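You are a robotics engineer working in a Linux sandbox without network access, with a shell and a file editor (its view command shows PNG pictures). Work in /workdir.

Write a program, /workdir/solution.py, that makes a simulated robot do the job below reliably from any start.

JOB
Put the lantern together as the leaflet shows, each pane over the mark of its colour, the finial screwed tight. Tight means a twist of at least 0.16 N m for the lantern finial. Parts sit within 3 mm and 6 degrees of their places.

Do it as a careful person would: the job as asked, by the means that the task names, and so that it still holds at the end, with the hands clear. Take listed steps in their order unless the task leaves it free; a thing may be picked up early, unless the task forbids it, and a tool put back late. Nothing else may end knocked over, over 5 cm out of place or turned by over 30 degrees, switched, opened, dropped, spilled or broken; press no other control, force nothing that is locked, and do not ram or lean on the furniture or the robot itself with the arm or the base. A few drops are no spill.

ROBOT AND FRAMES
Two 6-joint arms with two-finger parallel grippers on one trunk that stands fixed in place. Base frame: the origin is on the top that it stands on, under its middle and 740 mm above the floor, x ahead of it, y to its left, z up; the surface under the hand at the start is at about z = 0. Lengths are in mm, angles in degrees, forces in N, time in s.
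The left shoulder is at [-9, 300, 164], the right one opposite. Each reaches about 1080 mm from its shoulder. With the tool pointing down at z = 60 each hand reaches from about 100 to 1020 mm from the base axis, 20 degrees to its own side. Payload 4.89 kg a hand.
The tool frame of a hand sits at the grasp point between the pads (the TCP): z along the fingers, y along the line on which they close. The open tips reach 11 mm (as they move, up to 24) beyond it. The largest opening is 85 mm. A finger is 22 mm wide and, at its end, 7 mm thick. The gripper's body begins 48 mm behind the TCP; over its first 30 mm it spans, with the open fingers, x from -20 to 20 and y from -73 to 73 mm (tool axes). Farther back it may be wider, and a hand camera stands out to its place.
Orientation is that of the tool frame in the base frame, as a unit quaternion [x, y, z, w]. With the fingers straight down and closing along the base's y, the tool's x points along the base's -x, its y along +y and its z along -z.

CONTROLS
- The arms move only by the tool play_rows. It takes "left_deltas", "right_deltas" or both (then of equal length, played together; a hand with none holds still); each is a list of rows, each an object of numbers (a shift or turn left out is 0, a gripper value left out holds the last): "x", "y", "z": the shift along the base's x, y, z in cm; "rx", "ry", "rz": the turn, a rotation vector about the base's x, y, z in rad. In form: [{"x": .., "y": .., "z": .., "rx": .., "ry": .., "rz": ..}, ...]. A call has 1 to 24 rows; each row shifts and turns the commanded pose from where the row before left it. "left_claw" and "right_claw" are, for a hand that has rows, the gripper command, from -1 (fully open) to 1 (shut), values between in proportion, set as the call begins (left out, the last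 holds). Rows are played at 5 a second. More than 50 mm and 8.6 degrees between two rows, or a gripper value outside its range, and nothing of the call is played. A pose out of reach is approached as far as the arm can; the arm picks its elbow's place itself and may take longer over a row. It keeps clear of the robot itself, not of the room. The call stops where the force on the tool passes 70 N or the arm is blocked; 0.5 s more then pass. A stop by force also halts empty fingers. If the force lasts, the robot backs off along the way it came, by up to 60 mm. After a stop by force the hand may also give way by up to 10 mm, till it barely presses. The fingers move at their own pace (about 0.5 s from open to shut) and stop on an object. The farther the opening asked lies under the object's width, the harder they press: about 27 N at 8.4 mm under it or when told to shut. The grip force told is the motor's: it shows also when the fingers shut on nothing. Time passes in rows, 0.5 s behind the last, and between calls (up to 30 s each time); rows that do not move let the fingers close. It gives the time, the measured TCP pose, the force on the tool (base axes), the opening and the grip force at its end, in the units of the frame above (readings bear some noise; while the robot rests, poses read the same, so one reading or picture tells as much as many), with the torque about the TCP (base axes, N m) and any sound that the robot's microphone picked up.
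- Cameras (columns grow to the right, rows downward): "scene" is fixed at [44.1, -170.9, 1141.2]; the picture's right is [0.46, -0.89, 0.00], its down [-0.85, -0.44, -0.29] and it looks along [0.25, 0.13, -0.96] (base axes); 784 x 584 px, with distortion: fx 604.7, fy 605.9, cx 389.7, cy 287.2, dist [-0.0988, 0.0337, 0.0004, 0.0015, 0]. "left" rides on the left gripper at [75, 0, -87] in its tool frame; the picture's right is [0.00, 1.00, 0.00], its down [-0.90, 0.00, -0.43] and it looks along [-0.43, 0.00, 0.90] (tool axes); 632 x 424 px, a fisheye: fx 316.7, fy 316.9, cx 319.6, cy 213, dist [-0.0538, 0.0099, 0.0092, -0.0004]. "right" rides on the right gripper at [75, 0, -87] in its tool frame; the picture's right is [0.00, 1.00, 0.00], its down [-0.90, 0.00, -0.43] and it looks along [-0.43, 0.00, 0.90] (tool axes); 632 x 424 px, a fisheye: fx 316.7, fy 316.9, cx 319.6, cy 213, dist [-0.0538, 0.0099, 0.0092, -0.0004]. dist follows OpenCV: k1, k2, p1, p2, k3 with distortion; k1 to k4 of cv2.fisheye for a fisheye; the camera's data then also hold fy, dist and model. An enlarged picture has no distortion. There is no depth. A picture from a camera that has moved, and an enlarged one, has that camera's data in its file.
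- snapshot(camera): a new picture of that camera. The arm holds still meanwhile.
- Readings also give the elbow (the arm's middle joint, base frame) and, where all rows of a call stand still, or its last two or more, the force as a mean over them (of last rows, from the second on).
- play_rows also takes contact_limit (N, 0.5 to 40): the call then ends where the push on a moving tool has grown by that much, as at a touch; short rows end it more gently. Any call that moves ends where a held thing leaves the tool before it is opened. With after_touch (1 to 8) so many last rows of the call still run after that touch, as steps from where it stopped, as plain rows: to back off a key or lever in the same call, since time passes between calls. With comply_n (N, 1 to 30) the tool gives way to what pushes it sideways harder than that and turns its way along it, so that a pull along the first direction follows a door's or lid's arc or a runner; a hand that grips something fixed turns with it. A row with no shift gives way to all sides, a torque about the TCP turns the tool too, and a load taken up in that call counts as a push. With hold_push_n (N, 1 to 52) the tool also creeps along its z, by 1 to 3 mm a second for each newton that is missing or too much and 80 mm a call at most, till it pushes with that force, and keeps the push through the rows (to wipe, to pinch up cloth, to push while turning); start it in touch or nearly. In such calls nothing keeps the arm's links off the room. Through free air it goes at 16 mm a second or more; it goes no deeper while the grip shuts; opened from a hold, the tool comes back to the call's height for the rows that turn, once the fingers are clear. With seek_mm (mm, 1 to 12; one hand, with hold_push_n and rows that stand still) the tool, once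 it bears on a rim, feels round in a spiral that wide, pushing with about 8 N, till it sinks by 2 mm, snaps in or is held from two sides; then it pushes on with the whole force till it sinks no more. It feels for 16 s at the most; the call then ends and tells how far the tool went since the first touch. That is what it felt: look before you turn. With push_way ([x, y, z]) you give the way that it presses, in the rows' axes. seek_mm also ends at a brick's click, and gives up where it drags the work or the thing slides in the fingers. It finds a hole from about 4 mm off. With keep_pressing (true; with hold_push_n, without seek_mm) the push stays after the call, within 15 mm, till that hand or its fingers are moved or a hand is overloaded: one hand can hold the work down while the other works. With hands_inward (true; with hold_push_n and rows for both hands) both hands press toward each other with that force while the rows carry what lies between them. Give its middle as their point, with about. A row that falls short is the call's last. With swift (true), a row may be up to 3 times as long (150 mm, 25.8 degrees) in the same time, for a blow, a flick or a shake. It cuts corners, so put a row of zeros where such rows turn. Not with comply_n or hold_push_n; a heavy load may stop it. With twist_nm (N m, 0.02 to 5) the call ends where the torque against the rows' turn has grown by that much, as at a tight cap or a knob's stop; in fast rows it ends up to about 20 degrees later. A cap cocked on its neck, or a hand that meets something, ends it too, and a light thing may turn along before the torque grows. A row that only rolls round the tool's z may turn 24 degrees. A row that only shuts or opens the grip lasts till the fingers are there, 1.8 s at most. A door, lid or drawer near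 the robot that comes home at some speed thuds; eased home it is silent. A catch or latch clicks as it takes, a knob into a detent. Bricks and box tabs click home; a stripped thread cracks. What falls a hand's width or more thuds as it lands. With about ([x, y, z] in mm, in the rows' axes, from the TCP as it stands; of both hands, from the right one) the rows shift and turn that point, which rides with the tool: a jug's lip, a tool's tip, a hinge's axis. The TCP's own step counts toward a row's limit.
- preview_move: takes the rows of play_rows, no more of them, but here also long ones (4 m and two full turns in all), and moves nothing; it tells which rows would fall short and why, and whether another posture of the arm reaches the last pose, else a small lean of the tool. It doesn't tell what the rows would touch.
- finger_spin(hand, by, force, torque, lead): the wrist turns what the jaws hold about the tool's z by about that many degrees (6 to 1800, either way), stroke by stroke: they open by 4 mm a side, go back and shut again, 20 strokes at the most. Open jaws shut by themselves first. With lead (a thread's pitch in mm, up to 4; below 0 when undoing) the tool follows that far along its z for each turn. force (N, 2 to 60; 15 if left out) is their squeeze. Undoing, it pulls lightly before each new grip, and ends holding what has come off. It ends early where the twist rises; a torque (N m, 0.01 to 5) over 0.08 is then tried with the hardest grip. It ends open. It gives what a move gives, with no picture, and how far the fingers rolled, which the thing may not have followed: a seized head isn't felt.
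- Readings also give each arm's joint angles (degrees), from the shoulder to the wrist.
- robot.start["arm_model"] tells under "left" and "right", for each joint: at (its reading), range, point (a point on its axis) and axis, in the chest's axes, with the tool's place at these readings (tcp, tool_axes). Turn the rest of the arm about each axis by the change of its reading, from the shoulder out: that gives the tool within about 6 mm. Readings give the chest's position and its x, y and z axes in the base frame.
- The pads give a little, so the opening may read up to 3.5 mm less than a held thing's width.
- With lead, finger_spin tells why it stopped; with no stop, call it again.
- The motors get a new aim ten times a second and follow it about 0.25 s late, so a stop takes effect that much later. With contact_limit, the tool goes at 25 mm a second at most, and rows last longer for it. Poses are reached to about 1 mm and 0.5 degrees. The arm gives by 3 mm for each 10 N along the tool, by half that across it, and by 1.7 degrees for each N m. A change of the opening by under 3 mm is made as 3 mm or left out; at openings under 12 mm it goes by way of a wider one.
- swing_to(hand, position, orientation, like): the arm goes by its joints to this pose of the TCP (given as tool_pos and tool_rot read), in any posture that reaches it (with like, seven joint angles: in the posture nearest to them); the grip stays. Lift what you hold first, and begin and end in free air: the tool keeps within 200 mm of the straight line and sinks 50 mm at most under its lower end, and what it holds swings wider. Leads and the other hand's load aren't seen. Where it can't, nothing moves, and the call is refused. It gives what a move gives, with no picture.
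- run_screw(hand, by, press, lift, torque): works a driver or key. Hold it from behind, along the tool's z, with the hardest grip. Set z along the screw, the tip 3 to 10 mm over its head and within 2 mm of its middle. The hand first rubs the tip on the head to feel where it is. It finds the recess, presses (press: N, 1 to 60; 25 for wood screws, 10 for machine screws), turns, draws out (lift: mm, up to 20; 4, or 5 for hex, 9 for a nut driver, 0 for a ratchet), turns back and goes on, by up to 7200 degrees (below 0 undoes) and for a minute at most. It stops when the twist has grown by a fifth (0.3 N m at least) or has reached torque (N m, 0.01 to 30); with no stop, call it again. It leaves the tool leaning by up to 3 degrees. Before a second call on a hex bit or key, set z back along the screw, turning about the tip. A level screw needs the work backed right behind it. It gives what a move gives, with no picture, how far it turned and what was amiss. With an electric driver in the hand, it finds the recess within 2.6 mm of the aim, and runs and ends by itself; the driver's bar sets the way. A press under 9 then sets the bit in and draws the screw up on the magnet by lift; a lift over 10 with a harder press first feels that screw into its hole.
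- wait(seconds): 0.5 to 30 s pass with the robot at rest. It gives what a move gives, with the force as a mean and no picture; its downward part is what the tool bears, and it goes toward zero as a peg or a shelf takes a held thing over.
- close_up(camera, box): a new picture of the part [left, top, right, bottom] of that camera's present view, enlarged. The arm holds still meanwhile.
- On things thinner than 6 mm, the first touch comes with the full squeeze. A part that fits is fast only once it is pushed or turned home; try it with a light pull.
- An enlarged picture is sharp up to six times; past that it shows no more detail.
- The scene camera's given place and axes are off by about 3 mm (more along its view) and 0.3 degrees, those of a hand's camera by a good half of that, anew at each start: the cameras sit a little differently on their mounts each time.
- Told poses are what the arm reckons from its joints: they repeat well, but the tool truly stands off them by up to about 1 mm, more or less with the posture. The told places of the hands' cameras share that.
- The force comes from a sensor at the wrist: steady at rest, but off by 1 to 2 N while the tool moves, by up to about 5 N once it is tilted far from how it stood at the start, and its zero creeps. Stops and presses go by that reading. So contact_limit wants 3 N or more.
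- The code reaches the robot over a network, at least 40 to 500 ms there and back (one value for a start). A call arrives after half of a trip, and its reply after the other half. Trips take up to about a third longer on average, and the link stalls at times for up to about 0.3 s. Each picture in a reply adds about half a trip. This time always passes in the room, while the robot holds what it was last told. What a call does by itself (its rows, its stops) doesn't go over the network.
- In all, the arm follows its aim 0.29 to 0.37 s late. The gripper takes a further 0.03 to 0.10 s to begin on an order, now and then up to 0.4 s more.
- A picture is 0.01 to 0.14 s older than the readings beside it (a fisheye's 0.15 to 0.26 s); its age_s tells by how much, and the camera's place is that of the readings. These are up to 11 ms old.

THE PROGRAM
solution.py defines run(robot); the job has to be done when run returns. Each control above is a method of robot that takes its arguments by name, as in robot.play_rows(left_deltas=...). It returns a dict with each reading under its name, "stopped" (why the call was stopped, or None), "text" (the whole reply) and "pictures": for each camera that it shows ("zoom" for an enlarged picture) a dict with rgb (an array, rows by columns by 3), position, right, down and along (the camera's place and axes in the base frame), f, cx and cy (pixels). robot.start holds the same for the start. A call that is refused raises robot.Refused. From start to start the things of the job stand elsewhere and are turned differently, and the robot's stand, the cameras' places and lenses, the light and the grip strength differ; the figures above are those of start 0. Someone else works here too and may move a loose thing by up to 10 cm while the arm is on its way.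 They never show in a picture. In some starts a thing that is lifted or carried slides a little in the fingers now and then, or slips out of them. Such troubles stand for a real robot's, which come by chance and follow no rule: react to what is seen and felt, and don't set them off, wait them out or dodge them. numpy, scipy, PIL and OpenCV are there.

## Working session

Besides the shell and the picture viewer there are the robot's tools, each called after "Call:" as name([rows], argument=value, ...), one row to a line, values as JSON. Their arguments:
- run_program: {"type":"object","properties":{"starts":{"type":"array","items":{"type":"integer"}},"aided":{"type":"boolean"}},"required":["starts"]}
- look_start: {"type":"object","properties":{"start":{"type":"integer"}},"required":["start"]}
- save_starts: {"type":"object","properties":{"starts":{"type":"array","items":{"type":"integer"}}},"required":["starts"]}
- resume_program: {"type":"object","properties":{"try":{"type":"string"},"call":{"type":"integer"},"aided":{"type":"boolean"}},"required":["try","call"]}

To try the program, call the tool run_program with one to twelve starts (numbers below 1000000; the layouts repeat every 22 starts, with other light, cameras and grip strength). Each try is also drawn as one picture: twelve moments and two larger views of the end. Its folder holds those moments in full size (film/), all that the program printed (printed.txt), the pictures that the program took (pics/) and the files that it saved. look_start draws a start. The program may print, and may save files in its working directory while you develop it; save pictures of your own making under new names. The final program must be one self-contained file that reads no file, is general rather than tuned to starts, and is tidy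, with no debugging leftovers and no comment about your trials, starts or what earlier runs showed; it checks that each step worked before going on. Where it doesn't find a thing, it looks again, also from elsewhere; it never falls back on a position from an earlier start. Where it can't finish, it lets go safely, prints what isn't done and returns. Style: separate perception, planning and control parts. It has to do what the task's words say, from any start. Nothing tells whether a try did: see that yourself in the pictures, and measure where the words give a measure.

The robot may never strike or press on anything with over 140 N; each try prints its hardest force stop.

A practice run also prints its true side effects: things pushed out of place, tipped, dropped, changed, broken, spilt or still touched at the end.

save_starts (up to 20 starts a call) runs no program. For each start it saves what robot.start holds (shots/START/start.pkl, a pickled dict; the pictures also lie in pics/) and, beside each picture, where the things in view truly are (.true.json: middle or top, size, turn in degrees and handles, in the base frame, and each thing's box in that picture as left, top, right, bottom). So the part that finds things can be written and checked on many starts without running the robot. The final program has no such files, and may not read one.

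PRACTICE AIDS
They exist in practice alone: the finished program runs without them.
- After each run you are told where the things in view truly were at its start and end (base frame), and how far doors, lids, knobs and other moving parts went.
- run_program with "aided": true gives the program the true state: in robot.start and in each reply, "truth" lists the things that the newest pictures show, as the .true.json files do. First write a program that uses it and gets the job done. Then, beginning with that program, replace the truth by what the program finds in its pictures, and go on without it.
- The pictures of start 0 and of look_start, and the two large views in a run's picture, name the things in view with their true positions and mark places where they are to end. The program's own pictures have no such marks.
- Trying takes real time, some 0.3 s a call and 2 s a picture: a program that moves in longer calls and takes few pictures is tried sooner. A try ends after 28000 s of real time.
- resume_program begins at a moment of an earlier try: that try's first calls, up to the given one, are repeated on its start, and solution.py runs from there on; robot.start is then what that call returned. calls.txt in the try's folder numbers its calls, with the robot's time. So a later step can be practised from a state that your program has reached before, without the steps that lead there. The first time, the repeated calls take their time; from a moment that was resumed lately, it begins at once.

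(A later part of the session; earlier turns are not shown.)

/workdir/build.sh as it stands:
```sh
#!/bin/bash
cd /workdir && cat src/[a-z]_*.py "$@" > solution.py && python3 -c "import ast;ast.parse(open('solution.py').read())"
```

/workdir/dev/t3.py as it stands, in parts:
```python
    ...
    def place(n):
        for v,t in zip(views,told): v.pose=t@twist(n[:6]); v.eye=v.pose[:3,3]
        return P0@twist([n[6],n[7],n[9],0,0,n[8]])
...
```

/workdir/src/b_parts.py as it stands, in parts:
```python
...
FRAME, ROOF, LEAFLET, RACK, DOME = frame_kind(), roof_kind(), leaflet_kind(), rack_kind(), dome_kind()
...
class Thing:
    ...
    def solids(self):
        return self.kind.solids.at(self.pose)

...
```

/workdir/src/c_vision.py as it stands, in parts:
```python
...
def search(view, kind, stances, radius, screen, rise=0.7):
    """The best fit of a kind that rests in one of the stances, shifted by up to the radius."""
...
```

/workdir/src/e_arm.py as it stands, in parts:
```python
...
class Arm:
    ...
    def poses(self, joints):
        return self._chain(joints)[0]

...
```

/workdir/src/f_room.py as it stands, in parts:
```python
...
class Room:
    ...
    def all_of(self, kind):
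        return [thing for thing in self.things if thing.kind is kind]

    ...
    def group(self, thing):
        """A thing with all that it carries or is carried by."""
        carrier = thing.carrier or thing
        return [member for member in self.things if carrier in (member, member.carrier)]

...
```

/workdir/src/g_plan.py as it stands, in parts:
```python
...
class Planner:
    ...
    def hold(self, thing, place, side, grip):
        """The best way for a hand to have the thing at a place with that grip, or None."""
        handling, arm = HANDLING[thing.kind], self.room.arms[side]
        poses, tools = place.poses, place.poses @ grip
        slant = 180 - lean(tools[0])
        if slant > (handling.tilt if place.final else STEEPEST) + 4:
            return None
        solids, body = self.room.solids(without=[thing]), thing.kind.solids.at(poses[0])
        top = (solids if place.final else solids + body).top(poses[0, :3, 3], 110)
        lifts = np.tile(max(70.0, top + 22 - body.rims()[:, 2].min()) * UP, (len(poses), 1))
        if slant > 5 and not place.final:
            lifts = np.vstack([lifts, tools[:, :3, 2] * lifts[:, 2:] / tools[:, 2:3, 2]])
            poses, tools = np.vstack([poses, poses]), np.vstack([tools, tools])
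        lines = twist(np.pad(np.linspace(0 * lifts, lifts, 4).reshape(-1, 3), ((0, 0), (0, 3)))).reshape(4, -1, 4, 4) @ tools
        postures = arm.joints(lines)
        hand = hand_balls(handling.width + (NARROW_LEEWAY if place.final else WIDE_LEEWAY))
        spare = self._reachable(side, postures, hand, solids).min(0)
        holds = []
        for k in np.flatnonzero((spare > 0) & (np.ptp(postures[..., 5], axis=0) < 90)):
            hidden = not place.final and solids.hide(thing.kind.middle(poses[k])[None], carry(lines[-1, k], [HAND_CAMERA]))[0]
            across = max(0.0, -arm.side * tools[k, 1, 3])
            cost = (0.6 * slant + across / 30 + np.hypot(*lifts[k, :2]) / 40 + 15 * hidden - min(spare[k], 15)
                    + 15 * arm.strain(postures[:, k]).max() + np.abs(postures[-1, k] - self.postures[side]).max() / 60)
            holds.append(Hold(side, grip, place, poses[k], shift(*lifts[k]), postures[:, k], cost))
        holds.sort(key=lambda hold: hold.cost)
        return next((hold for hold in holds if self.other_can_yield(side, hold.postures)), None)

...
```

```bash
cd /workdir; cat runs/023_start6/log.txt | cut -c1-190
```

```text
[6]   search leaflet [834.9, 992.7, 132.5] yaw1.0 lean0.0 s0.28 p0.95 v0.68 m-129 bad pic5
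[6]   search leaflet [792.4, 694.5, 132.5] yaw-121.7 lean0.0 s0.45 p0.74 v1.00 m43 bad pic6
[6]   search leaflet [601.0, 309.8, 132.5] yaw-108.2 lean0.0 s0.56 p0.79 v0.88 m184 GOOD pic6
[6]   search leaflet [896.9, -117.0, 132.5] yaw-90.9 lean0.0 s0.30 p0.65 v0.75 m-98 bad pic6
[7]   search roof [301.9, 673.7, 60.5] yaw48.0 lean0.0 s0.79 p0.75 v0.92 m632 GOOD pic7 err[-3.1, 0.7, -0.5] T(yaw93 tilt0)
[8]   search frame [309.5, 199.6, 58.1] yaw-174.0 lean0.0 s0.97 p0.97 v0.69 m429 GOOD pic8 err[-3.5, 1.6, 0.1] T(yaw6 tilt0)
[9]   search rack [503.7, -575.6, 14.0] yaw114.9 lean0.0 s0.11 p0.74 v1.00 m-380 bad pic9
[10]   search rack [258.4, 2.3, 14.0] yaw35.4 lean0.0 s0.76 p1.00 v1.00 m524 GOOD pic10
[11]     slot green pane [300.5, -56.3, 57.5] yaw35.1 lean0.3 s0.82 p1.00 v0.74 m110 GOOD pic11 err[-4.5, 0.7, -0.5] T(yaw36 tilt0)
[11]     slot blue pane [272.6, -17.2, 57.5] yaw35.5 lean0.3 s0.88 p1.00 v0.74 m127 GOOD pic11 err[-4.4, 0.8, -0.5] T(yaw36 tilt0)
[11]     slot red pane [245.2, 22.1, 57.5] yaw35.7 lean0.2 s0.86 p0.76 v0.73 m103 GOOD pic11 err[-3.8, 1.1, -0.5] T(yaw36 tilt0)
[11]     slot yellow pane [217.0, 61.1, 57.5] yaw35.4 lean0.1 s0.83 p0.52 v0.75 m81 GOOD pic11 err[-4.0, 1.1, -0.5] T(yaw36 tilt0)
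[12]   search rack [502.6, -580.1, 14.0] yaw120.4 lean0.0 s0.12 p0.73 v1.00 m-356 bad pic12
[13]   search rack [258.4, 2.2, 14.0] yaw35.4 lean0.0 s0.89 p1.00 v0.78 m564 GOOD pic13
[14]   search rack [389.9, -605.8, 14.0] yaw179.8 lean0.0 s0.44 p0.84 v1.00 m75 bad pic14
[15]   search rack [672.7, -886.7, 14.0] yaw91.0 lean0.0 s0.37 p0.88 v1.00 m-64 bad pic15
[20]   search rack [261.1, 2.8, 13.8] yaw35.6 lean0.0 s0.90 p1.00 v0.62 m436 GOOD pic20 err[-123.9, -407.2, -0.2] T(yaw-81 tilt0)
[21]   search rack [383.1, 410.4, 13.5] yaw8.8 lean0.0 s0.77 p0.89 v1.00 m420 GOOD pic21 err[-1.9, 0.4, -0.5] T(yaw-81 tilt0)
[22]     slot red pane [394.0, 339.3, 56.9] yaw8.8 lean0.2 s0.88 p0.67 v0.75 m89 GOOD pic22 err[-2.0, 0.3, -1.1] T(yaw9 tilt0)
[22]     slot blue pane [386.7, 386.7, 57.0] yaw8.8 lean0.1 s0.88 p0.67 v0.74 m81 GOOD pic22 err[-1.3, 0.7, -1.0] T(yaw9 tilt0)
[22]     slot green pane [379.5, 434.0, 57.0] yaw8.7 lean0.1 s0.86 p1.00 v0.73 m97 GOOD pic22 err[-1.5, 0.0, -1.0] T(yaw9 tilt0)
[22]     slot yellow pane [372.3, 481.4, 56.9] yaw8.8 lean0.2 s0.88 p0.99 v0.88 m90 GOOD pic22 err[-1.7, 0.4, -1.1] T(yaw9 tilt0)
[23]   search dome [329.3, -321.5, 17.1] yaw-0.2 lean0.0 s0.64 p0.99 v1.00 m71 GOOD pic23 err[-4.7, 0.5, 0.1] T(yaw4 tilt0)
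[24]   search dome [331.6, -318.7, 17.1] yaw-0.1 lean0.0 s1.00 p0.96 v1.00 m234 GOOD pic24 err[-2.4, 3.3, 0.1] T(yaw4 tilt0)
[25]   search candle [162.2, -269.1, 33.0] yaw3.3 lean0.0 s0.77 p1.00 v1.00 m87 GOOD pic25 err[-3.8, -0.1, -0.5] T(yaw171 tilt0)
[26]   search finial [490.9, -4.7, 12.9] yaw-0.6 lean90.0 s0.69 p0.93 v1.00 m83 GOOD pic26 err[-2.1, 1.3, -0.1] T(yaw-3 tilt90)
[27]   search cup [411.8, -191.6, 15.0] yaw2.1 lean0.0 s0.72 p1.00 v1.00 m153 GOOD pic27 err[-2.2, 2.4, 0.0] T(yaw87 tilt0)
[29]   search frame [311.7, 198.2, 57.2] yaw6.2 lean0.0 s0.97 p1.00 v0.98 m568 GOOD pic29 err[-1.3, 0.2, -0.8] T(yaw6 tilt0)
[32]   search frame [313.6, 195.8, 57.1] yaw6.2 lean0.0 s0.97 p0.81 v1.00 m493 GOOD pic32 err[0.6, -2.2, -0.9] T(yaw6 tilt0)
[34]   search frame [313.7, 198.3, 57.1] yaw6.2 lean0.0 s0.97 p1.00 v0.98 m565 GOOD pic34 err[0.7, 0.3, -0.9] T(yaw6 tilt0)
[34] calibration [-1.22, 0.9, -1.12, -0.1, 0.0, -0.0] [312.6, 197.1, -0.1]
[37]   search frame [310.3, 199.2, 58.5] yaw6.1 lean0.0 s0.98 p1.00 v0.99 m578 GOOD pic37 err[-2.7, 1.2, 0.5] T(yaw6 tilt0)
[40]   search frame [315.8, 197.7, 58.5] yaw6.1 lean0.0 s0.97 p0.79 v1.00 m475 GOOD pic40 err[2.8, -0.3, 0.5] T(yaw6 tilt0)
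[43]   search frame [313.7, 201.1, 58.6] yaw6.1 lean0.0 s0.97 p0.98 v1.00 m565 GOOD pic43 err[0.7, 3.1, 0.6] T(yaw6 tilt0)
[43] calibration [-0.71, 1.3, 2.16, -0.17, -0.01, 0.01] [313.0, 198.4, 0.1]
[43] SURVEY leaflet [605.0, 308.0]; roof [306.0, 672.0]; frame [313.0, 198.0]; rack [259.0, -0.0]; green pane [302.0, -59.0]; blue pane [274.0, -20.0]; red pane [246.0, 20.0]; yellow pane [2
[43] PICK cup right at [414.0, -194.0, 15.0] tilt0 cost-9 q[14.0, 7.0, 134.0, 142.0, 90.0, 87.0] t=86
[45]   search cup [413.6, -194.3, 14.7] yaw-0.7 lean0.0 s0.97 p1.00 v1.00 m207 GOOD pic45 err[-0.4, -0.3, -0.3] T(yaw87 tilt0)
[48]   feel right touched=False off[-0.5, -0.0, -0.4] F[0.6, 0.1, 0.7]
[49]   grip 0 -> 36.1
[50] PUT final=True [313.0, 198.0, 24.0] lean0 cost5 q[56.0, 33.0, 91.0, 124.0, 90.0, 50.0]
[53]   search frame [313.1, 198.4, 58.0] yaw6.0 lean0.0 s0.98 p1.00 v0.82 m481 GOOD pic53 err[0.1, 0.4, 0.0] T(yaw6 tilt0)
[54]   in_hand d[0.7, 0.6, -0.1, -0.2, -0.6, 0.0] cup [313.1, 198.9, 153.6] yaw6.1 lean0.5 s0.91 p0.99 v0.97 m186 GOOD pic54 err[1.1, 0.9, -0.4] T(yaw169 tilt0)
[55]   slide off[0.6, -0.2, -0.7] 0.57
[57]   feel right touched=True off[0.4, 0.3, 2.5] F[0.3, -0.3, 1.3]
[58]   grip 45.0 -> 44.9
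[59]   slide off[-0.3, 0.4, -0.2] 0.25
[60]   confirm d[0.1, 0.0, -0.8] cup [313.2, 198.4, 38.3] yaw6.1 lean0.0 s0.99 p1.00 v0.82 m171 GOOD pic60 err[0.2, 0.4, -0.7] T(yaw169 tilt0)
[60] PICK candle left at [165.0, -269.0, 33.0] tilt0 cost-5 q[70.0, 36.0, 85.0, 121.0, 90.0, -2.0] t=125
[65]   search candle [165.8, -269.9, 33.2] yaw-2.6 lean0.0 s0.83 p1.00 v1.00 m113 GOOD pic65 err[-0.2, -0.9, -0.3] T(yaw171 tilt0)
[66]   slide off[0.3, 0.1, -0.3] 0.21
[68]   feel left touched=False off[-0.3, 0.1, 0.4] F[-0.9, 0.1, 0.3]
[69]   grip 0 -> 26.0
[70]   slide off[-0.4, 0.4, -0.5] 0.12
[70] PUT final=True [313.0, 198.0, 30.0] lean0 cost-7 q[18.0, -14.0, 141.0, 127.0, 90.0, -21.0]
[73]   search frame [312.8, 197.4, 57.9] yaw-173.8 lean0.0 s0.98 p1.00 v0.88 m509 GOOD pic73 err[-0.2, -0.6, -0.1] T(yaw6 tilt0)
[74]   in_hand d[-1.2, -0.4, 0.7, -0.1, 0.6, 0.0] candle [312.4, 198.4, 171.9] yaw-39.1 lean0.7 s0.71 p0.98 v0.83 m82 GOOD pic74 err[-0.6, -0.7, 1.4] T(yaw-151 tilt0)
[75]   slide off[-0.3, 0.4, -0.0] 0.14
[77]   feel left touched=True off[-0.7, 0.1, 4.5] F[-0.1, 0.5, 1.7]
[78]   grip 35.0 -> 35.2
[80]   confirm d[0.1, -0.5, 1.1] candle [312.9, 196.9, 63.5] yaw-38.8 lean0.1 s0.85 p1.00 v0.77 m89 GOOD pic80 err[-0.1, -1.1, 1.0] T(yaw-150 tilt0)
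[80] PICK red pane left at [246.0, 20.0, 57.0] tilt0 cost-10 q[47.0, 1.0, 126.0, 128.0, 90.0, -97.0] t=171
[83]   search rack [261.9, 0.7, 13.2] yaw35.6 lean0.0 s0.95 p1.00 v0.74 m546 GOOD pic83 err[-1.1, -0.3, -0.8] T(yaw-54 tilt0)
[83]     slot green pane [304.3, -57.7, 56.5] yaw35.8 lean0.2 s0.88 p0.50 v0.79 m103 GOOD pic83 err[-0.7, -0.7, -1.5] T(yaw36 tilt0)
[83]     slot blue pane [276.2, -18.8, 56.5] yaw36.1 lean0.1 s0.82 p0.71 v0.78 m99 GOOD pic83 err[-0.8, -0.8, -1.5] T(yaw36 tilt0)
[83]     slot red pane [248.3, 20.1, 56.5] yaw36.1 lean0.1 s0.91 p1.00 v0.77 m144 GOOD pic83 err[-0.7, -0.9, -1.5] T(yaw36 tilt0)
[83]     slot yellow pane [220.1, 59.2, 56.5] yaw35.4 lean0.2 s0.84 p0.55 v0.77 m83 GOOD pic83 err[-0.9, -0.8, -1.5] T(yaw36 tilt0)
[86]   feel left touched=False off[-0.2, -0.3, -0.5] F[-0.4, -0.1, -0.2]
[87]   grip 0 -> 3.9
[88] PUT final=True [320.0, 136.0, 24.0] lean0 cost-1 q[27.0, -8.0, 133.0, 125.0, 90.0, 33.0]
[91]   search frame [312.6, 197.4, 57.9] yaw6.2 lean0.0 s0.97 p1.00 v0.86 m504 GOOD pic91 err[-0.4, -0.6, -0.1] T(yaw6 tilt0)
[92]   in_hand d[0.4, 0.3, 0.1, 0.1, 0.1, 0.8] red pane [318.8, 135.8, 183.0] yaw-173.4 lean0.2 s0.73 p1.00 v0.73 m86 GOOD pic92 err[-0.2, -0.2, -1.0] T(yaw-174 tilt0)
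[93]   slide off[-0.4, -0.0, 0.5] 0.67
[95]   feel left touched=False off[-0.0, -0.1, 2.0] F[-0.4, -0.1, 2.5]
[96]   grip 13.0 -> 12.9
[97]   slide off[-0.2, -0.1, -0.4] 0.20
[98]   confirm d[0.0, -0.2, -0.9] red pane [319.3, 135.6, 68.5] yaw-174.3 lean0.2 s1.00 p1.00 v0.36 m61 GOOD pic98 err[-0.7, -0.4, -1.5] T(yaw-174 tilt0)
[98] PICK red pane left at [396.0, 338.0, 57.0] tilt0 cost-9 q[-9.0, -14.0, 139.0, 126.0, 90.0, -0.0] t=220
[100]   search rack [384.3, 408.8, 13.4] yaw8.8 lean0.0 s0.94 p1.00 v0.73 m543 GOOD pic100 err[-0.7, -1.2, -0.6] T(yaw-81 tilt0)
[100]     slot red pane [395.7, 337.8, 56.8] yaw8.7 lean0.1 s0.78 p1.00 v0.88 m93 GOOD pic100 err[-0.3, -1.2, -1.2] T(yaw9 tilt0)
[100]     slot blue pane [391.4, 387.7, 56.9] yaw8.7 lean2.4 s0.34 p0.33 v0.78 m-8 bad pic100 err[3.4, 1.7, -1.1] T(yaw9 tilt0)
[100]     slot green pane [380.6, 432.6, 56.9] yaw8.9 lean0.1 s0.83 p0.46 v0.78 m84 GOOD pic100 err[-0.4, -1.4, -1.1] T(yaw9 tilt0)
[100]     slot yellow pane [373.3, 480.1, 56.9] yaw8.8 lean0.1 s0.80 p0.50 v0.79 m101 GOOD pic100 err[-0.7, -0.9, -1.1] T(yaw9 tilt0)
[104]   feel left touched=False off[-0.2, 0.8, 0.7] F[-0.5, 0.0, 0.0]
[105]   grip 0 -> 3.9
[106] PUT final=True [306.0, 259.0, 24.0] lean0 cost0 q[6.0, -26.0, 144.0, 118.0, 90.0, 12.0]
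[108]   search frame [312.7, 197.4, 57.9] yaw6.2 lean0.0 s0.96 p1.00 v0.87 m502 GOOD pic108 err[-0.3, -0.6, -0.1] T(yaw6 tilt0)
[109]   in_hand d[-0.6, -0.1, -0.9, 0.1, 0.3, 0.9] red pane [305.3, 258.1, 182.2] yaw6.8 lean0.5 s0.66 p1.00 v0.78 m72 GOOD pic109 err[0.3, -0.9, -0.8] T(yaw6 tilt1)
[110]   slide off[-0.1, 0.3, 0.8] 0.05
[112]   feel left touched=False off[0.4, 0.2, 2.4] F[-1.3, 0.1, 4.0]
[113]   grip 13.0 -> 12.9
[114]   slide off[-0.5, -0.1, -2.4] 0.05
[115]   confirm d[0.0, -0.4, -0.9] red pane [306.0, 258.6, 68.5] yaw5.7 lean0.3 s1.00 p1.00 v0.36 m60 GOOD pic115 err[0.0, -0.4, -1.5] T(yaw6 tilt0)
[115] PICK yellow pane left at [220.0, 59.0, 57.0] tilt0 cost-9 q[46.0, -5.0, 133.0, 127.0, 90.0, 82.0] t=259
[117]   search rack [261.8, 0.5, 13.2] yaw35.6 lean0.0 s0.90 p1.00 v0.80 m552 GOOD pic117 err[-1.2, -0.5, -0.8] T(yaw-54 tilt0)
[117]     slot green pane [301.5, -57.2, 56.6] yaw35.6 lean2.5 s0.47 p1.00 v0.79 m31 bad pic117 err[-3.5, -0.2, -1.4] T(yaw36 tilt0)
[117]     slot blue pane [275.6, -19.3, 56.7] yaw35.5 lean0.1 s0.79 p0.72 v0.78 m105 GOOD pic117 err[-1.4, -1.3, -1.3] T(yaw36 tilt0)
[117]     slot red pane [247.7, 20.1, 56.7] yaw35.6 lean0.1 s0.01 p0.00 v0.77 m-19 bad pic117 err[26.7, -39.9, -1.3] T(yaw36 tilt0)
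[117]     slot yellow pane [220.2, 59.1, 56.6] yaw35.5 lean0.2 s0.69 p0.97 v0.88 m70 GOOD pic117 err[-0.8, -0.9, -1.4] T(yaw36 tilt0)
[118]   slide off[-0.2, 0.3, -0.5] 0.29
[121]   feel left touched=False off[-0.1, 0.1, 0.0] F[-0.9, -0.5, 0.4]
[122]   grip 0 -> 3.9
[123] PUT final=True [361.0, 159.0, 24.0] lean0 cost-3 q[21.0, -6.0, 131.0, 125.0, 90.0, 73.0]
[125]   search frame [312.7, 197.2, 58.0] yaw6.2 lean0.0 s0.99 p0.99 v0.92 m551 GOOD pic125 err[-0.3, -0.8, -0.0] T(yaw6 tilt0)
[126]   in_hand d[0.7, -0.4, -0.7, -0.1, -0.2, 1.1] yellow pane [361.5, 159.0, 332.4] yaw52.5 lean0.4 s0.75 p0.89 v0.74 m82 GOOD pic126 err[-0.5, -1.0, -1.6] T(yaw51 tilt0)
[127]   slide off[0.4, 0.4, -0.5] 0.42
[132]   feel left touched=False off[0.0, 0.3, 1.6] F[-2.4, 0.2, 4.6]
[133]   grip 13.0 -> 12.9
[134]   slide off[0.3, 0.4, -2.4] 0.22
[135]   confirm d[0.1, -0.0, 1.8] yellow pane [361.1, 158.3, 71.3] yaw50.0 lean1.4 s0.98 p0.99 v0.77 m107 GOOD pic135 err[-0.9, -0.7, 1.3] T(yaw50 tilt0)
[135] PICK yellow pane left at [373.0, 480.0, 57.0] tilt0 cost-8 q[-36.0, -19.0, 142.0, 124.0, 90.0, -27.0] t=315
[137]   search rack [384.4, 409.1, 13.2] yaw8.8 lean0.0 s0.91 p1.00 v0.84 m589 GOOD pic137 err[-0.6, -0.9, -0.8] T(yaw-81 tilt0)
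[137]     slot red pane [395.4, 337.9, 56.7] yaw8.8 lean0.1 s0.02 p0.00 v0.80 m-28 bad pic137 err[7.4, -48.1, -1.3] T(yaw9 tilt0)
[137]     slot blue pane [388.0, 385.4, 56.7] yaw8.6 lean0.0 s0.79 p0.53 v0.78 m86 GOOD pic137 err[0.0, -0.6, -1.3] T(yaw9 tilt0)
[137]     slot green pane [380.9, 432.9, 56.6] yaw8.4 lean0.1 s0.91 p0.67 v0.77 m112 GOOD pic137 err[-0.1, -1.1, -1.4] T(yaw9 tilt0)
[137]     slot yellow pane [373.5, 480.3, 56.7] yaw9.1 lean0.1 s0.94 p0.97 v0.77 m150 GOOD pic137 err[-0.5, -0.7, -1.3] T(yaw9 tilt0)
[138]   slide off[0.4, -0.5, -0.4] 0.38
[140]   feel left touched=False off[0.0, -0.7, -0.8] F[-0.5, 0.1, 0.9]
[141]   grip 0 -> 3.9
[142]   slide off[-0.6, 0.7, -0.1] 0.17
[142] PUT final=True [264.0, 236.0, 24.0] lean0 cost3 q[13.0, -30.0, 146.0, 116.0, 90.0, 64.0]
[144]   search frame [312.7, 197.3, 57.8] yaw-173.8 lean0.0 s0.97 p1.00 v0.88 m515 GOOD pic144 err[-0.3, -0.7, -0.2] T(yaw6 tilt0)
[145]   in_hand d[0.1, 0.1, 0.6, 0.1, -0.3, 0.5] yellow pane [264.7, 235.9, 183.6] yaw51.4 lean0.4 s0.78 p0.72 v0.72 m74 GOOD pic145 err[-0.3, -0.1, -1.4] T(yaw51 tilt0)
[146]   slide off[0.3, -0.4, 0.2] 0.47
[148]   feel left touched=True off[0.1, -0.1, 2.2] F[-1.3, 0.4, 0.8]
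[149]   grip 13.0 -> 12.9
[151]   confirm d[0.4, -0.3, -0.6] yellow pane [264.7, 235.8, 68.7] yaw51.2 lean0.4 s1.00 p0.95 v0.36 m58 GOOD pic151 err[-0.3, -0.2, -1.3] T(yaw51 tilt0)
[151] PICK green pane left at [304.0, -58.0, 57.0] tilt0 cost-9 q[49.0, 14.0, 112.0, 126.0, 90.0, 84.0] t=357
[153]   search rack [261.9, 0.2, 13.3] yaw35.6 lean0.0 s0.95 p1.00 v0.89 m677 GOOD pic153 err[-1.1, -0.8, -0.7] T(yaw-54 tilt0)
[153]     slot green pane [303.8, -58.3, 56.7] yaw35.4 lean0.1 s0.84 p1.00 v0.88 m110 GOOD pic153 err[-1.2, -1.3, -1.3] T(yaw36 tilt0)
[153]     slot blue pane [276.1, -19.3, 56.7] yaw36.0 lean0.0 s0.85 p0.67 v0.78 m101 GOOD pic153 err[-0.9, -1.3, -1.3] T(yaw36 tilt0)
[153]     slot red pane [246.7, 19.5, 56.8] yaw35.6 lean0.7 s0.04 p0.00 v0.78 m-22 bad pic153 err[-30.3, 37.5, -1.2] T(yaw36 tilt0)
[153]     slot yellow pane [231.9, 60.6, 56.5] yaw35.6 lean6.8 s0.10 p0.00 v0.79 m-20 bad pic153 err[-45.1, 78.6, -1.5] T(yaw36 tilt0)
[154]   slide off[-0.3, -0.6, -0.4] 0.33
[156]   feel left touched=False off[-0.3, 0.2, -0.7] F[-1.1, 0.0, 0.2]
[157]   grip 0 -> 3.9
[158]   slide off[-0.3, 0.4, -0.5] 0.55
[158] PUT final=True [374.0, 204.0, 24.0] lean0 cost-2 q[14.0, -9.0, 133.0, 125.0, 90.0, 110.0]
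[161]   search frame [312.4, 197.3, 58.1] yaw-173.8 lean0.0 s0.99 p0.83 v0.91 m477 GOOD pic161 err[-0.6, -0.7, 0.1] T(yaw6 tilt0)
[162]   in_hand d[0.3, 0.2, 0.3, 0.1, 0.0, -0.6] green pane [374.2, 203.5, 332.7] yaw95.8 lean0.3 s0.75 p1.00 v0.76 m95 GOOD pic162 err[0.2, -0.5, -1.3] T(yaw96 tilt0)
[163]   slide off[-0.1, 0.7, -0.5] 0.31
[168]   feel left touched=True off[0.3, -0.3, 1.9] F[-1.0, 0.2, 0.6]
[169]   grip 13.0 -> 12.9
[171]   confirm d[0.4, 0.0, -0.2] green pane [374.4, 204.1, 69.4] yaw96.4 lean0.3 s0.65 p1.00 v0.75 m47 GOOD pic171 err[-0.6, 0.1, -0.6] T(yaw96 tilt0)
[171] PICK green pane left at [381.0, 433.0, 57.0] tilt0 cost-7 q[-27.0, -18.0, 142.0, 124.0, 90.0, -18.0] t=421
[173]   search rack [384.3, 409.0, 13.3] yaw8.8 lean0.0 s0.96 p1.00 v0.89 m664 GOOD pic173 err[-0.7, -1.0, -0.7] T(yaw-81 tilt0)
[173]     slot red pane [395.0, 338.7, 56.8] yaw8.8 lean1.0 s0.01 p0.00 v0.78 m-23 bad pic173 err[7.0, -47.3, -1.2] T(yaw9 tilt0)
[173]     slot blue pane [388.2, 385.4, 56.6] yaw8.4 lean0.1 s0.87 p0.70 v0.78 m109 GOOD pic173 err[0.2, -0.6, -1.4] T(yaw9 tilt0)
[173]     slot green pane [380.8, 432.8, 56.6] yaw8.7 lean0.1 s0.85 p1.00 v0.88 m112 GOOD pic173 err[-0.2, -1.2, -1.4] T(yaw9 tilt0)
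[173]     slot red pane [374.7, 480.0, 56.8] yaw8.8 lean0.5 s0.14 p0.00 v0.78 m-14 bad pic173 err[-6.3, 46.0, -1.2] T(yaw9 tilt0)
[176]   feel left touched=False off[-0.2, -0.7, -0.2] F[-0.6, 0.4, 0.4]
[177]   grip 0 -> 3.9
[178]   slide off[-0.3, 0.4, -0.7] 0.33
[178] PUT final=True [251.0, 191.0, 24.0] lean0 cost1 q[24.0, -25.0, 143.0, 119.0, 90.0, -60.0]
[180]   search frame [312.8, 197.4, 58.0] yaw-173.7 lean0.0 s0.96 p0.98 v0.77 m431 GOOD pic180 err[-0.2, -0.6, 0.0] T(yaw6 tilt0)
[181]   in_hand d[2.0, -0.1, -0.6, -0.1, -1.0, -0.5] green pane [251.1, 188.9, 182.6] yaw-84.2 lean1.4 s0.65 p1.00 v0.75 m66 GOOD pic181 err[-0.9, -1.1, -1.4] T(yaw-84 tilt1)
[184]   feel left touched=False off[-0.3, 0.1, 1.7] F[-1.3, 1.0, 3.2]
[185]   grip 13.0 -> 12.9
[186]   slide off[-0.6, -0.1, -0.1] 0.22
[187]   confirm d[-0.1, 0.1, -0.7] green pane [251.0, 190.7, 68.8] yaw-83.4 lean0.1 s0.94 p1.00 v0.71 m105 GOOD pic187 err[-0.0, -0.3, -1.2] T(yaw-83 tilt0)
[187] PICK blue pane left at [276.0, -19.0, 57.0] tilt0 cost-10 q[48.0, 8.0, 119.0, 127.0, 90.0, -97.0] t=467
[190]   search rack [262.0, 0.3, 13.1] yaw35.6 lean0.0 s0.97 p1.00 v0.96 m734 GOOD pic190 err[-1.0, -0.7, -0.9] T(yaw-54 tilt0)
[190]     slot red pane [302.6, -58.8, 56.6] yaw35.5 lean0.3 s0.15 p0.00 v0.78 m-13 bad pic190 err[25.6, -40.8, -1.4] T(yaw36 tilt0)
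[190]     slot blue pane [276.1, -19.0, 56.5] yaw35.9 lean0.1 s0.77 p1.00 v0.88 m91 GOOD pic190 err[-0.9, -1.0, -1.5] T(yaw36 tilt0)
[190]     slot red pane [247.5, 18.9, 56.6] yaw35.6 lean0.4 s0.03 p0.00 v0.78 m-19 bad pic190 err[-29.5, 36.9, -1.4] T(yaw36 tilt0)
[190]     slot red pane [219.9, 59.0, 56.6] yaw35.6 lean0.3 s0.03 p0.00 v0.78 m-22 bad pic190 err[-57.1, 77.0, -1.4] T(yaw36 tilt0)
[191]   slide off[0.3, -0.5, -0.0] 0.13
[193]   feel left touched=False off[0.2, -0.4, 0.2] F[-0.4, 0.4, 0.2]
[194]   grip 0 -> 3.9
[195] PUT final=True [352.0, 246.0, 24.0] lean0 cost-1 q[8.0, -16.0, 139.0, 123.0, 90.0, -31.0]
[198]   search frame [313.0, 197.2, 58.0] yaw6.3 lean0.0 s0.96 p0.80 v0.79 m379 GOOD pic198 err[-0.0, -0.8, -0.0] T(yaw6 tilt0)
[199]   in_hand d[0.1, -0.2, -0.3, -0.0, 0.5, 0.5] blue pane [351.8, 245.0, 183.4] yaw-38.0 lean0.7 s0.83 p1.00 v0.73 m112 GOOD pic199 err[0.8, -1.0, -1.6] T(yaw141 tilt0)
[200]   slide off[0.4, 0.4, -0.1] 0.35
[202]   feel left touched=False off[0.2, 0.1, 1.4] F[-0.7, -0.4, 3.2]
[203]   grip 13.0 -> 12.9
[204]   slide off[-0.3, 0.6, 0.6] 0.21
[205]   confirm d[-0.0, -0.0, -0.5] blue pane [351.8, 245.6, 69.0] yaw-39.5 lean0.0 s0.64 p1.00 v0.69 m46 GOOD pic205 err[-0.2, -1.4, -1.0] T(yaw141 tilt0)
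[205] PICK blue pane left at [388.0, 385.0, 57.0] tilt0 cost-9 q[-18.0, -17.0, 141.0, 125.0, 90.0, -9.0] t=515
[207]   search rack [384.5, 409.1, 13.2] yaw8.8 lean0.0 s0.97 p1.00 v0.96 m738 GOOD pic207 err[-0.5, -0.9, -0.8] T(yaw-81 tilt0)
[207]     slot red pane [396.9, 338.1, 56.7] yaw8.8 lean0.1 s0.16 p0.00 v0.77 m-12 bad pic207 err[8.9, -47.9, -1.3] T(yaw9 tilt0)
[207]     slot blue pane [388.3, 385.4, 56.6] yaw8.9 lean0.2 s0.87 p1.00 v0.89 m118 GOOD pic207 err[0.3, -0.6, -1.4] T(yaw9 tilt0)
[207]     slot red pane [382.0, 432.5, 56.7] yaw8.7 lean0.6 s0.02 p0.00 v0.78 m-20 bad pic207 err[-6.0, 46.5, -1.3] T(yaw9 tilt0)
[207]     slot red pane [372.0, 480.3, 56.7] yaw8.8 lean0.4 s0.02 p0.00 v0.79 m-24 bad pic207 err[-16.0, 94.3, -1.3] T(yaw9 tilt0)
[208]   slide off[0.6, -0.1, -0.4] 0.31
[210]   feel left touched=False off[0.5, 0.1, -0.9] F[-0.9, 0.1, -0.3]
[211]   grip 0 -> 3.9
[212] PUT final=True [274.0, 149.0, 24.0] lean0 cost-1 q[29.0, -15.0, 138.0, 123.0, 90.0, -10.0]
[214]   search frame [312.7, 197.3, 57.9] yaw6.2 lean0.0 s0.96 p0.91 v0.76 m404 GOOD pic214 err[-0.3, -0.7, -0.1] T(yaw6 tilt0)
[215]   in_hand d[-0.1, -0.0, 0.4, 0.1, -0.2, 0.4] blue pane [273.2, 148.9, 183.9] yaw-38.3 lean0.2 s0.79 p1.00 v0.76 m107 GOOD pic215 err[0.2, -1.1, -1.1] T(yaw-39 tilt0)
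[218]   feel left touched=False off[0.5, 0.1, 2.1] F[-1.7, 0.2, 4.5]
[219]   grip 13.0 -> 12.9
[220]   slide off[-1.0, -0.1, -1.2] 0.35
[221]   confirm d[0.1, -0.2, -0.5] blue pane [274.0, 148.7, 68.9] yaw-39.0 lean0.4 s0.91 p1.00 v0.69 m99 GOOD pic221 err[-1.0, -0.3, -1.1] T(yaw-39 tilt0)
[221] PICK roof left at [306.0, 672.0, 61.0] tilt0 cost-7 q[-68.0, -9.0, 141.0, 132.0, 90.0, -20.0] t=560
[224]   search roof [304.5, 671.6, 60.6] yaw48.3 lean0.0 s0.92 p0.90 v0.94 m612 GOOD pic224 err[-0.5, -1.4, -0.4] T(yaw93 tilt0)
[225]   slide off[0.2, 0.5, 0.3] 0.21
[228]   feel left touched=False off[-0.2, 0.7, -0.2] F[-0.6, -0.2, 0.1]
[229]   grip 0 -> 40.0
[230]   slide off[-0.2, -0.4, -0.4] 0.42
[230] PUT final=True [313.0, 197.0, 107.0] lean0 cost-11 q[18.0, -22.0, 132.0, 109.0, 90.0, -21.0]
[232]   search frame [300.7, 185.3, 58.0] yaw0.0 lean0.0 s0.00 p0.00 v0.00 m-0 bad pic232 err[-12.3, -12.7, 0.0] T(yaw6 tilt0)
[234]   search frame [312.8, 197.2, 57.8] yaw-173.8 lean0.0 s0.99 p0.61 v0.68 m334 GOOD pic234 err[-0.2, -0.8, -0.2] T(yaw6 tilt0)
[236]   in_hand d[-0.1, -0.6, -0.2, -0.3, -0.2, -0.2] roof [311.8, 197.5, 237.1] yaw-38.8 lean0.2 s0.74 p0.96 v0.79 m367 GOOD pic236 err[-0.2, -0.5, -0.9] T(yaw6 tilt0)
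[239]   feel left touched=True off[0.1, 0.3, 2.6] F[-0.9, 0.2, -3.1]
[240]   grip 49.0 -> 49.2
[241]   slide off[0.1, 0.1, -0.5] 0.23
[242]   confirm d[0.1, -0.2, 0.2] roof [312.9, 197.0, 167.6] yaw-39.0 lean0.3 s0.81 p0.96 v0.94 m507 GOOD pic242 err[-1.1, -1.0, -0.4] T(yaw6 tilt0)
[242] PICK dome left at [334.0, -321.0, 17.0] tilt0 cost-3 q[60.0, 50.0, 66.0, 116.0, 90.0, -0.0] t=615
[245]   search dome [342.7, -315.9, 17.0] yaw-179.9 lean180.0 s0.04 p0.00 v1.00 m-16 bad pic245 err[-41.3, 47.1, 0.0] T(yaw3 tilt0)
[247]   search dome [383.0, -363.1, 17.3] yaw-0.2 lean0.0 s0.75 p0.93 v1.00 m99 GOOD pic247 err[-1.0, -0.1, 0.3] T(yaw3 tilt0)
[247]   !_fetch Setback it is not where it was
[247] PICK dome left at [383.0, -363.0, 17.0] tilt0 cost-2 q[58.0, 59.0, 49.0, 108.0, 90.0, -2.0] t=624
[249]   search dome [383.3, -363.3, 17.2] yaw-1.5 lean0.0 s0.76 p0.96 v1.00 m108 GOOD pic249 err[-0.7, -0.3, 0.2] T(yaw3 tilt0)
[250]   slide off[0.2, -1.1, -0.0] 0.39
[252]   feel left touched=False off[0.4, -0.5, 0.4] F[-0.6, 0.1, 0.3]
[253]   grip 0 -> 49.9
[254]   slide off[-1.0, -0.5, -0.7] 0.26
[254] PUT final=True [313.0, 197.0, 182.0] lean0 cost-9 q[18.0, -23.0, 129.0, 106.0, 90.0, -6.0]
[256]   search roof [313.3, 197.2, 167.3] yaw6.0 lean0.0 s0.85 p0.95 v0.76 m451 GOOD pic256 err[-0.7, -0.8, -0.7] T(yaw6 tilt0)
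[257]   in_hand d[-0.9, -0.3, -0.7, 0.2, -0.3, 0.0] dome [311.9, 197.3, 268.5] yaw-23.7 lean0.4 s0.73 p0.97 v0.97 m101 GOOD pic257 err[-1.1, -0.7, 0.5] T(yaw40 tilt0)
[260]   feel left touched=True off[0.5, 0.1, 3.8] F[-1.3, 0.1, 0.2]
[261]   grip 58.0 -> 58.4
[262]   slide off[-0.5, 0.1, -0.2] 0.26
[263]   confirm d[-0.2, 0.4, 1.2] dome [313.2, 197.7, 200.0] yaw-24.0 lean0.9 s0.79 p1.00 v0.86 m103 GOOD pic263 err[-0.8, -0.3, 1.0] T(yaw41 tilt0)
[263] PICK finial right at [493.0, -7.0, 13.0] tilt50 cost23 q[24.0, 43.0, 77.0, 83.0, 74.0, -161.0] t=672
[267]   search finial [491.9, -5.8, 12.6] yaw-1.2 lean90.0 s0.71 p1.00 v0.90 m83 GOOD pic267 err[-1.1, 0.2, -0.4] T(yaw-3 tilt90)
[270]   feel right touched=False off[0.1, -0.2, -0.4] F[1.7, -0.7, 0.8]
[271]   grip 0 -> 26.0
[272]   slide off[-0.1, 0.6, -0.2] 0.26
[272] PUT final=False [450.0, -140.0, 0.0] lean0 cost17 q[39.0, 35.0, 99.0, 97.0, 127.0, -39.0]
[275]   in_hand d[-1.1, -0.4, 0.7, 0.2, -0.7, -0.3] finial [449.4, -138.9, 89.7] yaw-90.3 lean1.0 s0.77 p0.87 v0.90 m86 GOOD pic275 err[0.4, 0.1, -0.3] T(yaw90 tilt1)
[276]   slide off[-0.7, 0.0, 0.9] 0.42
[278]   feel right touched=True off[0.5, 0.5, 2.5] F[-2.8, 0.4, -1.2]
[279]   grip 35.0 -> 34.7
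[280]   slide off[-0.0, 0.3, -0.3] 0.36
[280] PICK finial left at [450.0, -140.0, 20.0] tilt0 cost-9 q[44.0, 37.0, 90.0, 127.0, 90.0, -1.0] t=726
[285]   search finial [449.5, -140.3, 19.5] yaw2.6 lean0.0 s0.77 p0.91 v0.94 m91 GOOD pic285 err[-0.5, -0.3, -0.5] T(yaw90 tilt0)
[286]   slide off[-0.5, -0.3, 0.5] 0.16
[288]   feel left touched=False off[0.1, 0.2, 0.8] F[-0.6, -0.4, 0.0]
[289]   grip 0 -> 26.0
[290] PUT final=True [313.0, 197.0, 216.0] lean0 cost-1 q[18.0, -25.0, 124.0, 100.0, 90.0, -6.0]
[293]   search roof [313.5, 197.1, 167.4] yaw6.1 lean0.0 s0.93 p0.93 v0.63 m432 GOOD pic293 err[-0.5, -0.9, -0.6] T(yaw6 tilt0)
[294]   in_hand d[1.5, -0.6, -1.9, -0.1, -1.3, -0.0] finial [313.6, 196.2, 303.3] yaw-23.7 lean1.6 s0.75 p0.75 v0.81 m67 GOOD pic294 err[0.6, -0.8, -0.7] T(yaw109 tilt0)
[295]   slide off[0.1, -0.5, -0.4] 0.21
[297]   feel left touched=True off[0.2, -0.5, 2.0] F[-0.6, -0.1, 0.5]
[298]   spin False z247.1 rolled 900.0 T[0.0, -0.12, 0.01] None
[299]   spin False z242.9 rolled 900.0 T[0.0, -0.08, 0.02] None
[300]   STOP finger_spin the twist at the wrist rose to the torque asked for None
[300]   spin True z242.2 rolled 351.0 T[-0.02, -0.02, 0.02] the twist at the wrist rose to the torque asked for
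[301]   grip 35.0 -> 35.6
[302]   slide off[-0.2, 0.3, 0.7] 0.25
[303]   confirm d[-0.4, 0.1, -0.4] finial [313.1, 197.2, 235.0] yaw-23.9 lean0.9 s0.85 p0.75 v0.94 m94 GOOD pic303 err[0.1, -0.8, -0.0] T(yaw94 tilt0)
[305] END t=1047
```

View /workdir/runs/023_start6/film.png

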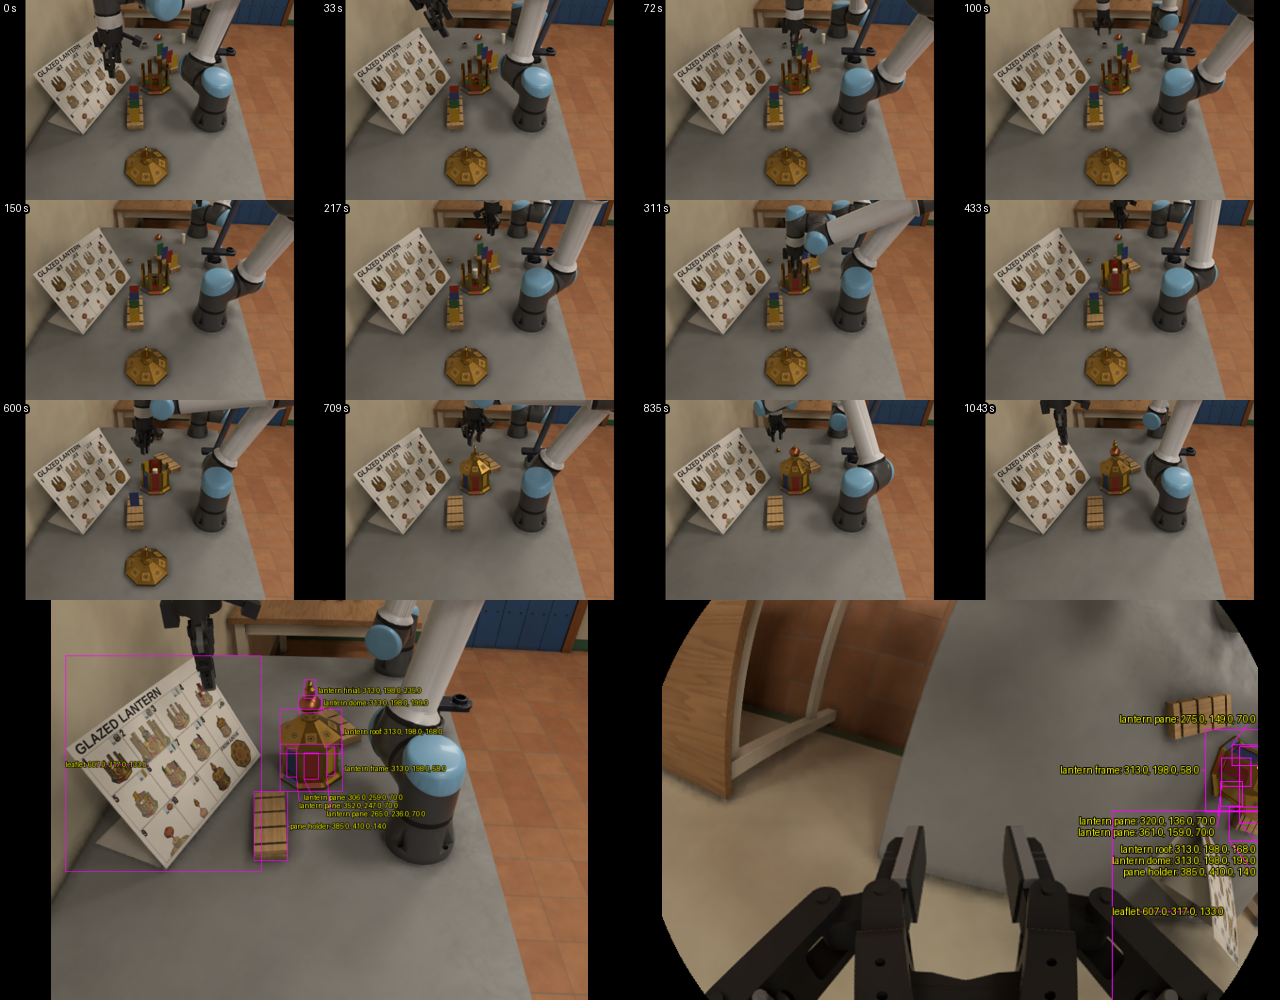

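```bash
cd /workdir; cat > dev/rev.py <<'E'
"""Compact review of run logs: python3 dev/rev.py runs/023* ..."""
import sys,re,ast,os
import numpy as np
for d in sys.argv[1:]:
    L=open(os.path.join(d,'log.txt')).read().splitlines()
    print('=====',d,L[-1][:80])
    surveyed=False; seq=[]; nb=0
    for l in L:
        n=l.split(']')[0]+']'
        m=re.search(r'err(\[[^\]]*\])',l); e=np.array(ast.literal_eval(m.group(1))) if m else None
        if 'SURVEY' in l:
            surveyed=True; print(n,'survey done; bad searches',nb); continue
        if 'PICK' in l and 'none' not in l:
            m=re.search(r'PICK (.*?) (left|right) .*tilt(\d+)',l); seq.append(f"{n}{m.group(1).replace(' pane','')}:{m.group(2)[0]}{m.group(3) if m.group(3)!='0' else ''}"); continue
        if 'PUT final=False' in l: seq[-1]+='~'; continue
        show=False
        if '!' in l or 'NO WAY' in l or 'none' in l: show=True
        if 'STOP' in l and 'torque asked' not in l: show=True
        if 'search' in l:
            if 'bad' in l:
                nb+=1; show=surveyed and ' v0.0' not in l
            elif surveyed and e is not None and 2.2<np.abs(e[:2]).max(): show=True
            elif 'frame' in l and float(re.search(r' p([\d.]+)',l).group(1))<0.6: show=True
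        if 'in_hand' in l:
            dd=np.array(ast.literal_eval(re.search(r' d(\[[^\]]*\])',l).group(1)))
            show='bad' in l or (e is not None and (np.abs(e[:2]).max()>1.7 or abs(e[2])>2.5)) or np.abs(dd).max()>2.5
        if 'confirm' in l:
            dd=np.array(ast.literal_eval(re.search(r' d(\[[^\]]*\])',l).group(1)))
            show='bad' in l or np.abs(dd).max()>2
        if show: print(l[:170])
    print(' '.join(seq))
E
python3 dev/rev.py runs/023_start6
python3 - <<'E'
p='/workdir/src/g_plan.py'; s=open(p).read()
s=s.replace("""        top = (solids if place.final else solids + body).top(poses[0, :3, 3], 110)
""","""        around = self.room.solids(without=[thing, *self.room.all_of(LEAFLET)])
        top = (around if place.final else around + body).top(poses[0, :3, 3], 110)
""")
open(p,'w').write(s)
E
./build.sh dev/log.py
```

```text
===== runs/023_start6 [305] END t=1047
[43] survey done; bad searches 7
[245]   search dome [342.7, -315.9, 17.0] yaw-179.9 lean180.0 s0.04 p0.00 v1.00 m-16 bad pic245 err[-41.3, 47.1, 0.0] T(yaw3 tilt0)
[247]   !_fetch Setback it is not where it was
[43]cup:r [60]candle:l [80]red:l [98]red:l [115]yellow:l [135]yellow:l [151]green:l [171]green:l [187]blue:l [205]blue:l [221]roof:l [242]dome:l [247]dome:l [263]finial:r50~ [280]finial:l
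```

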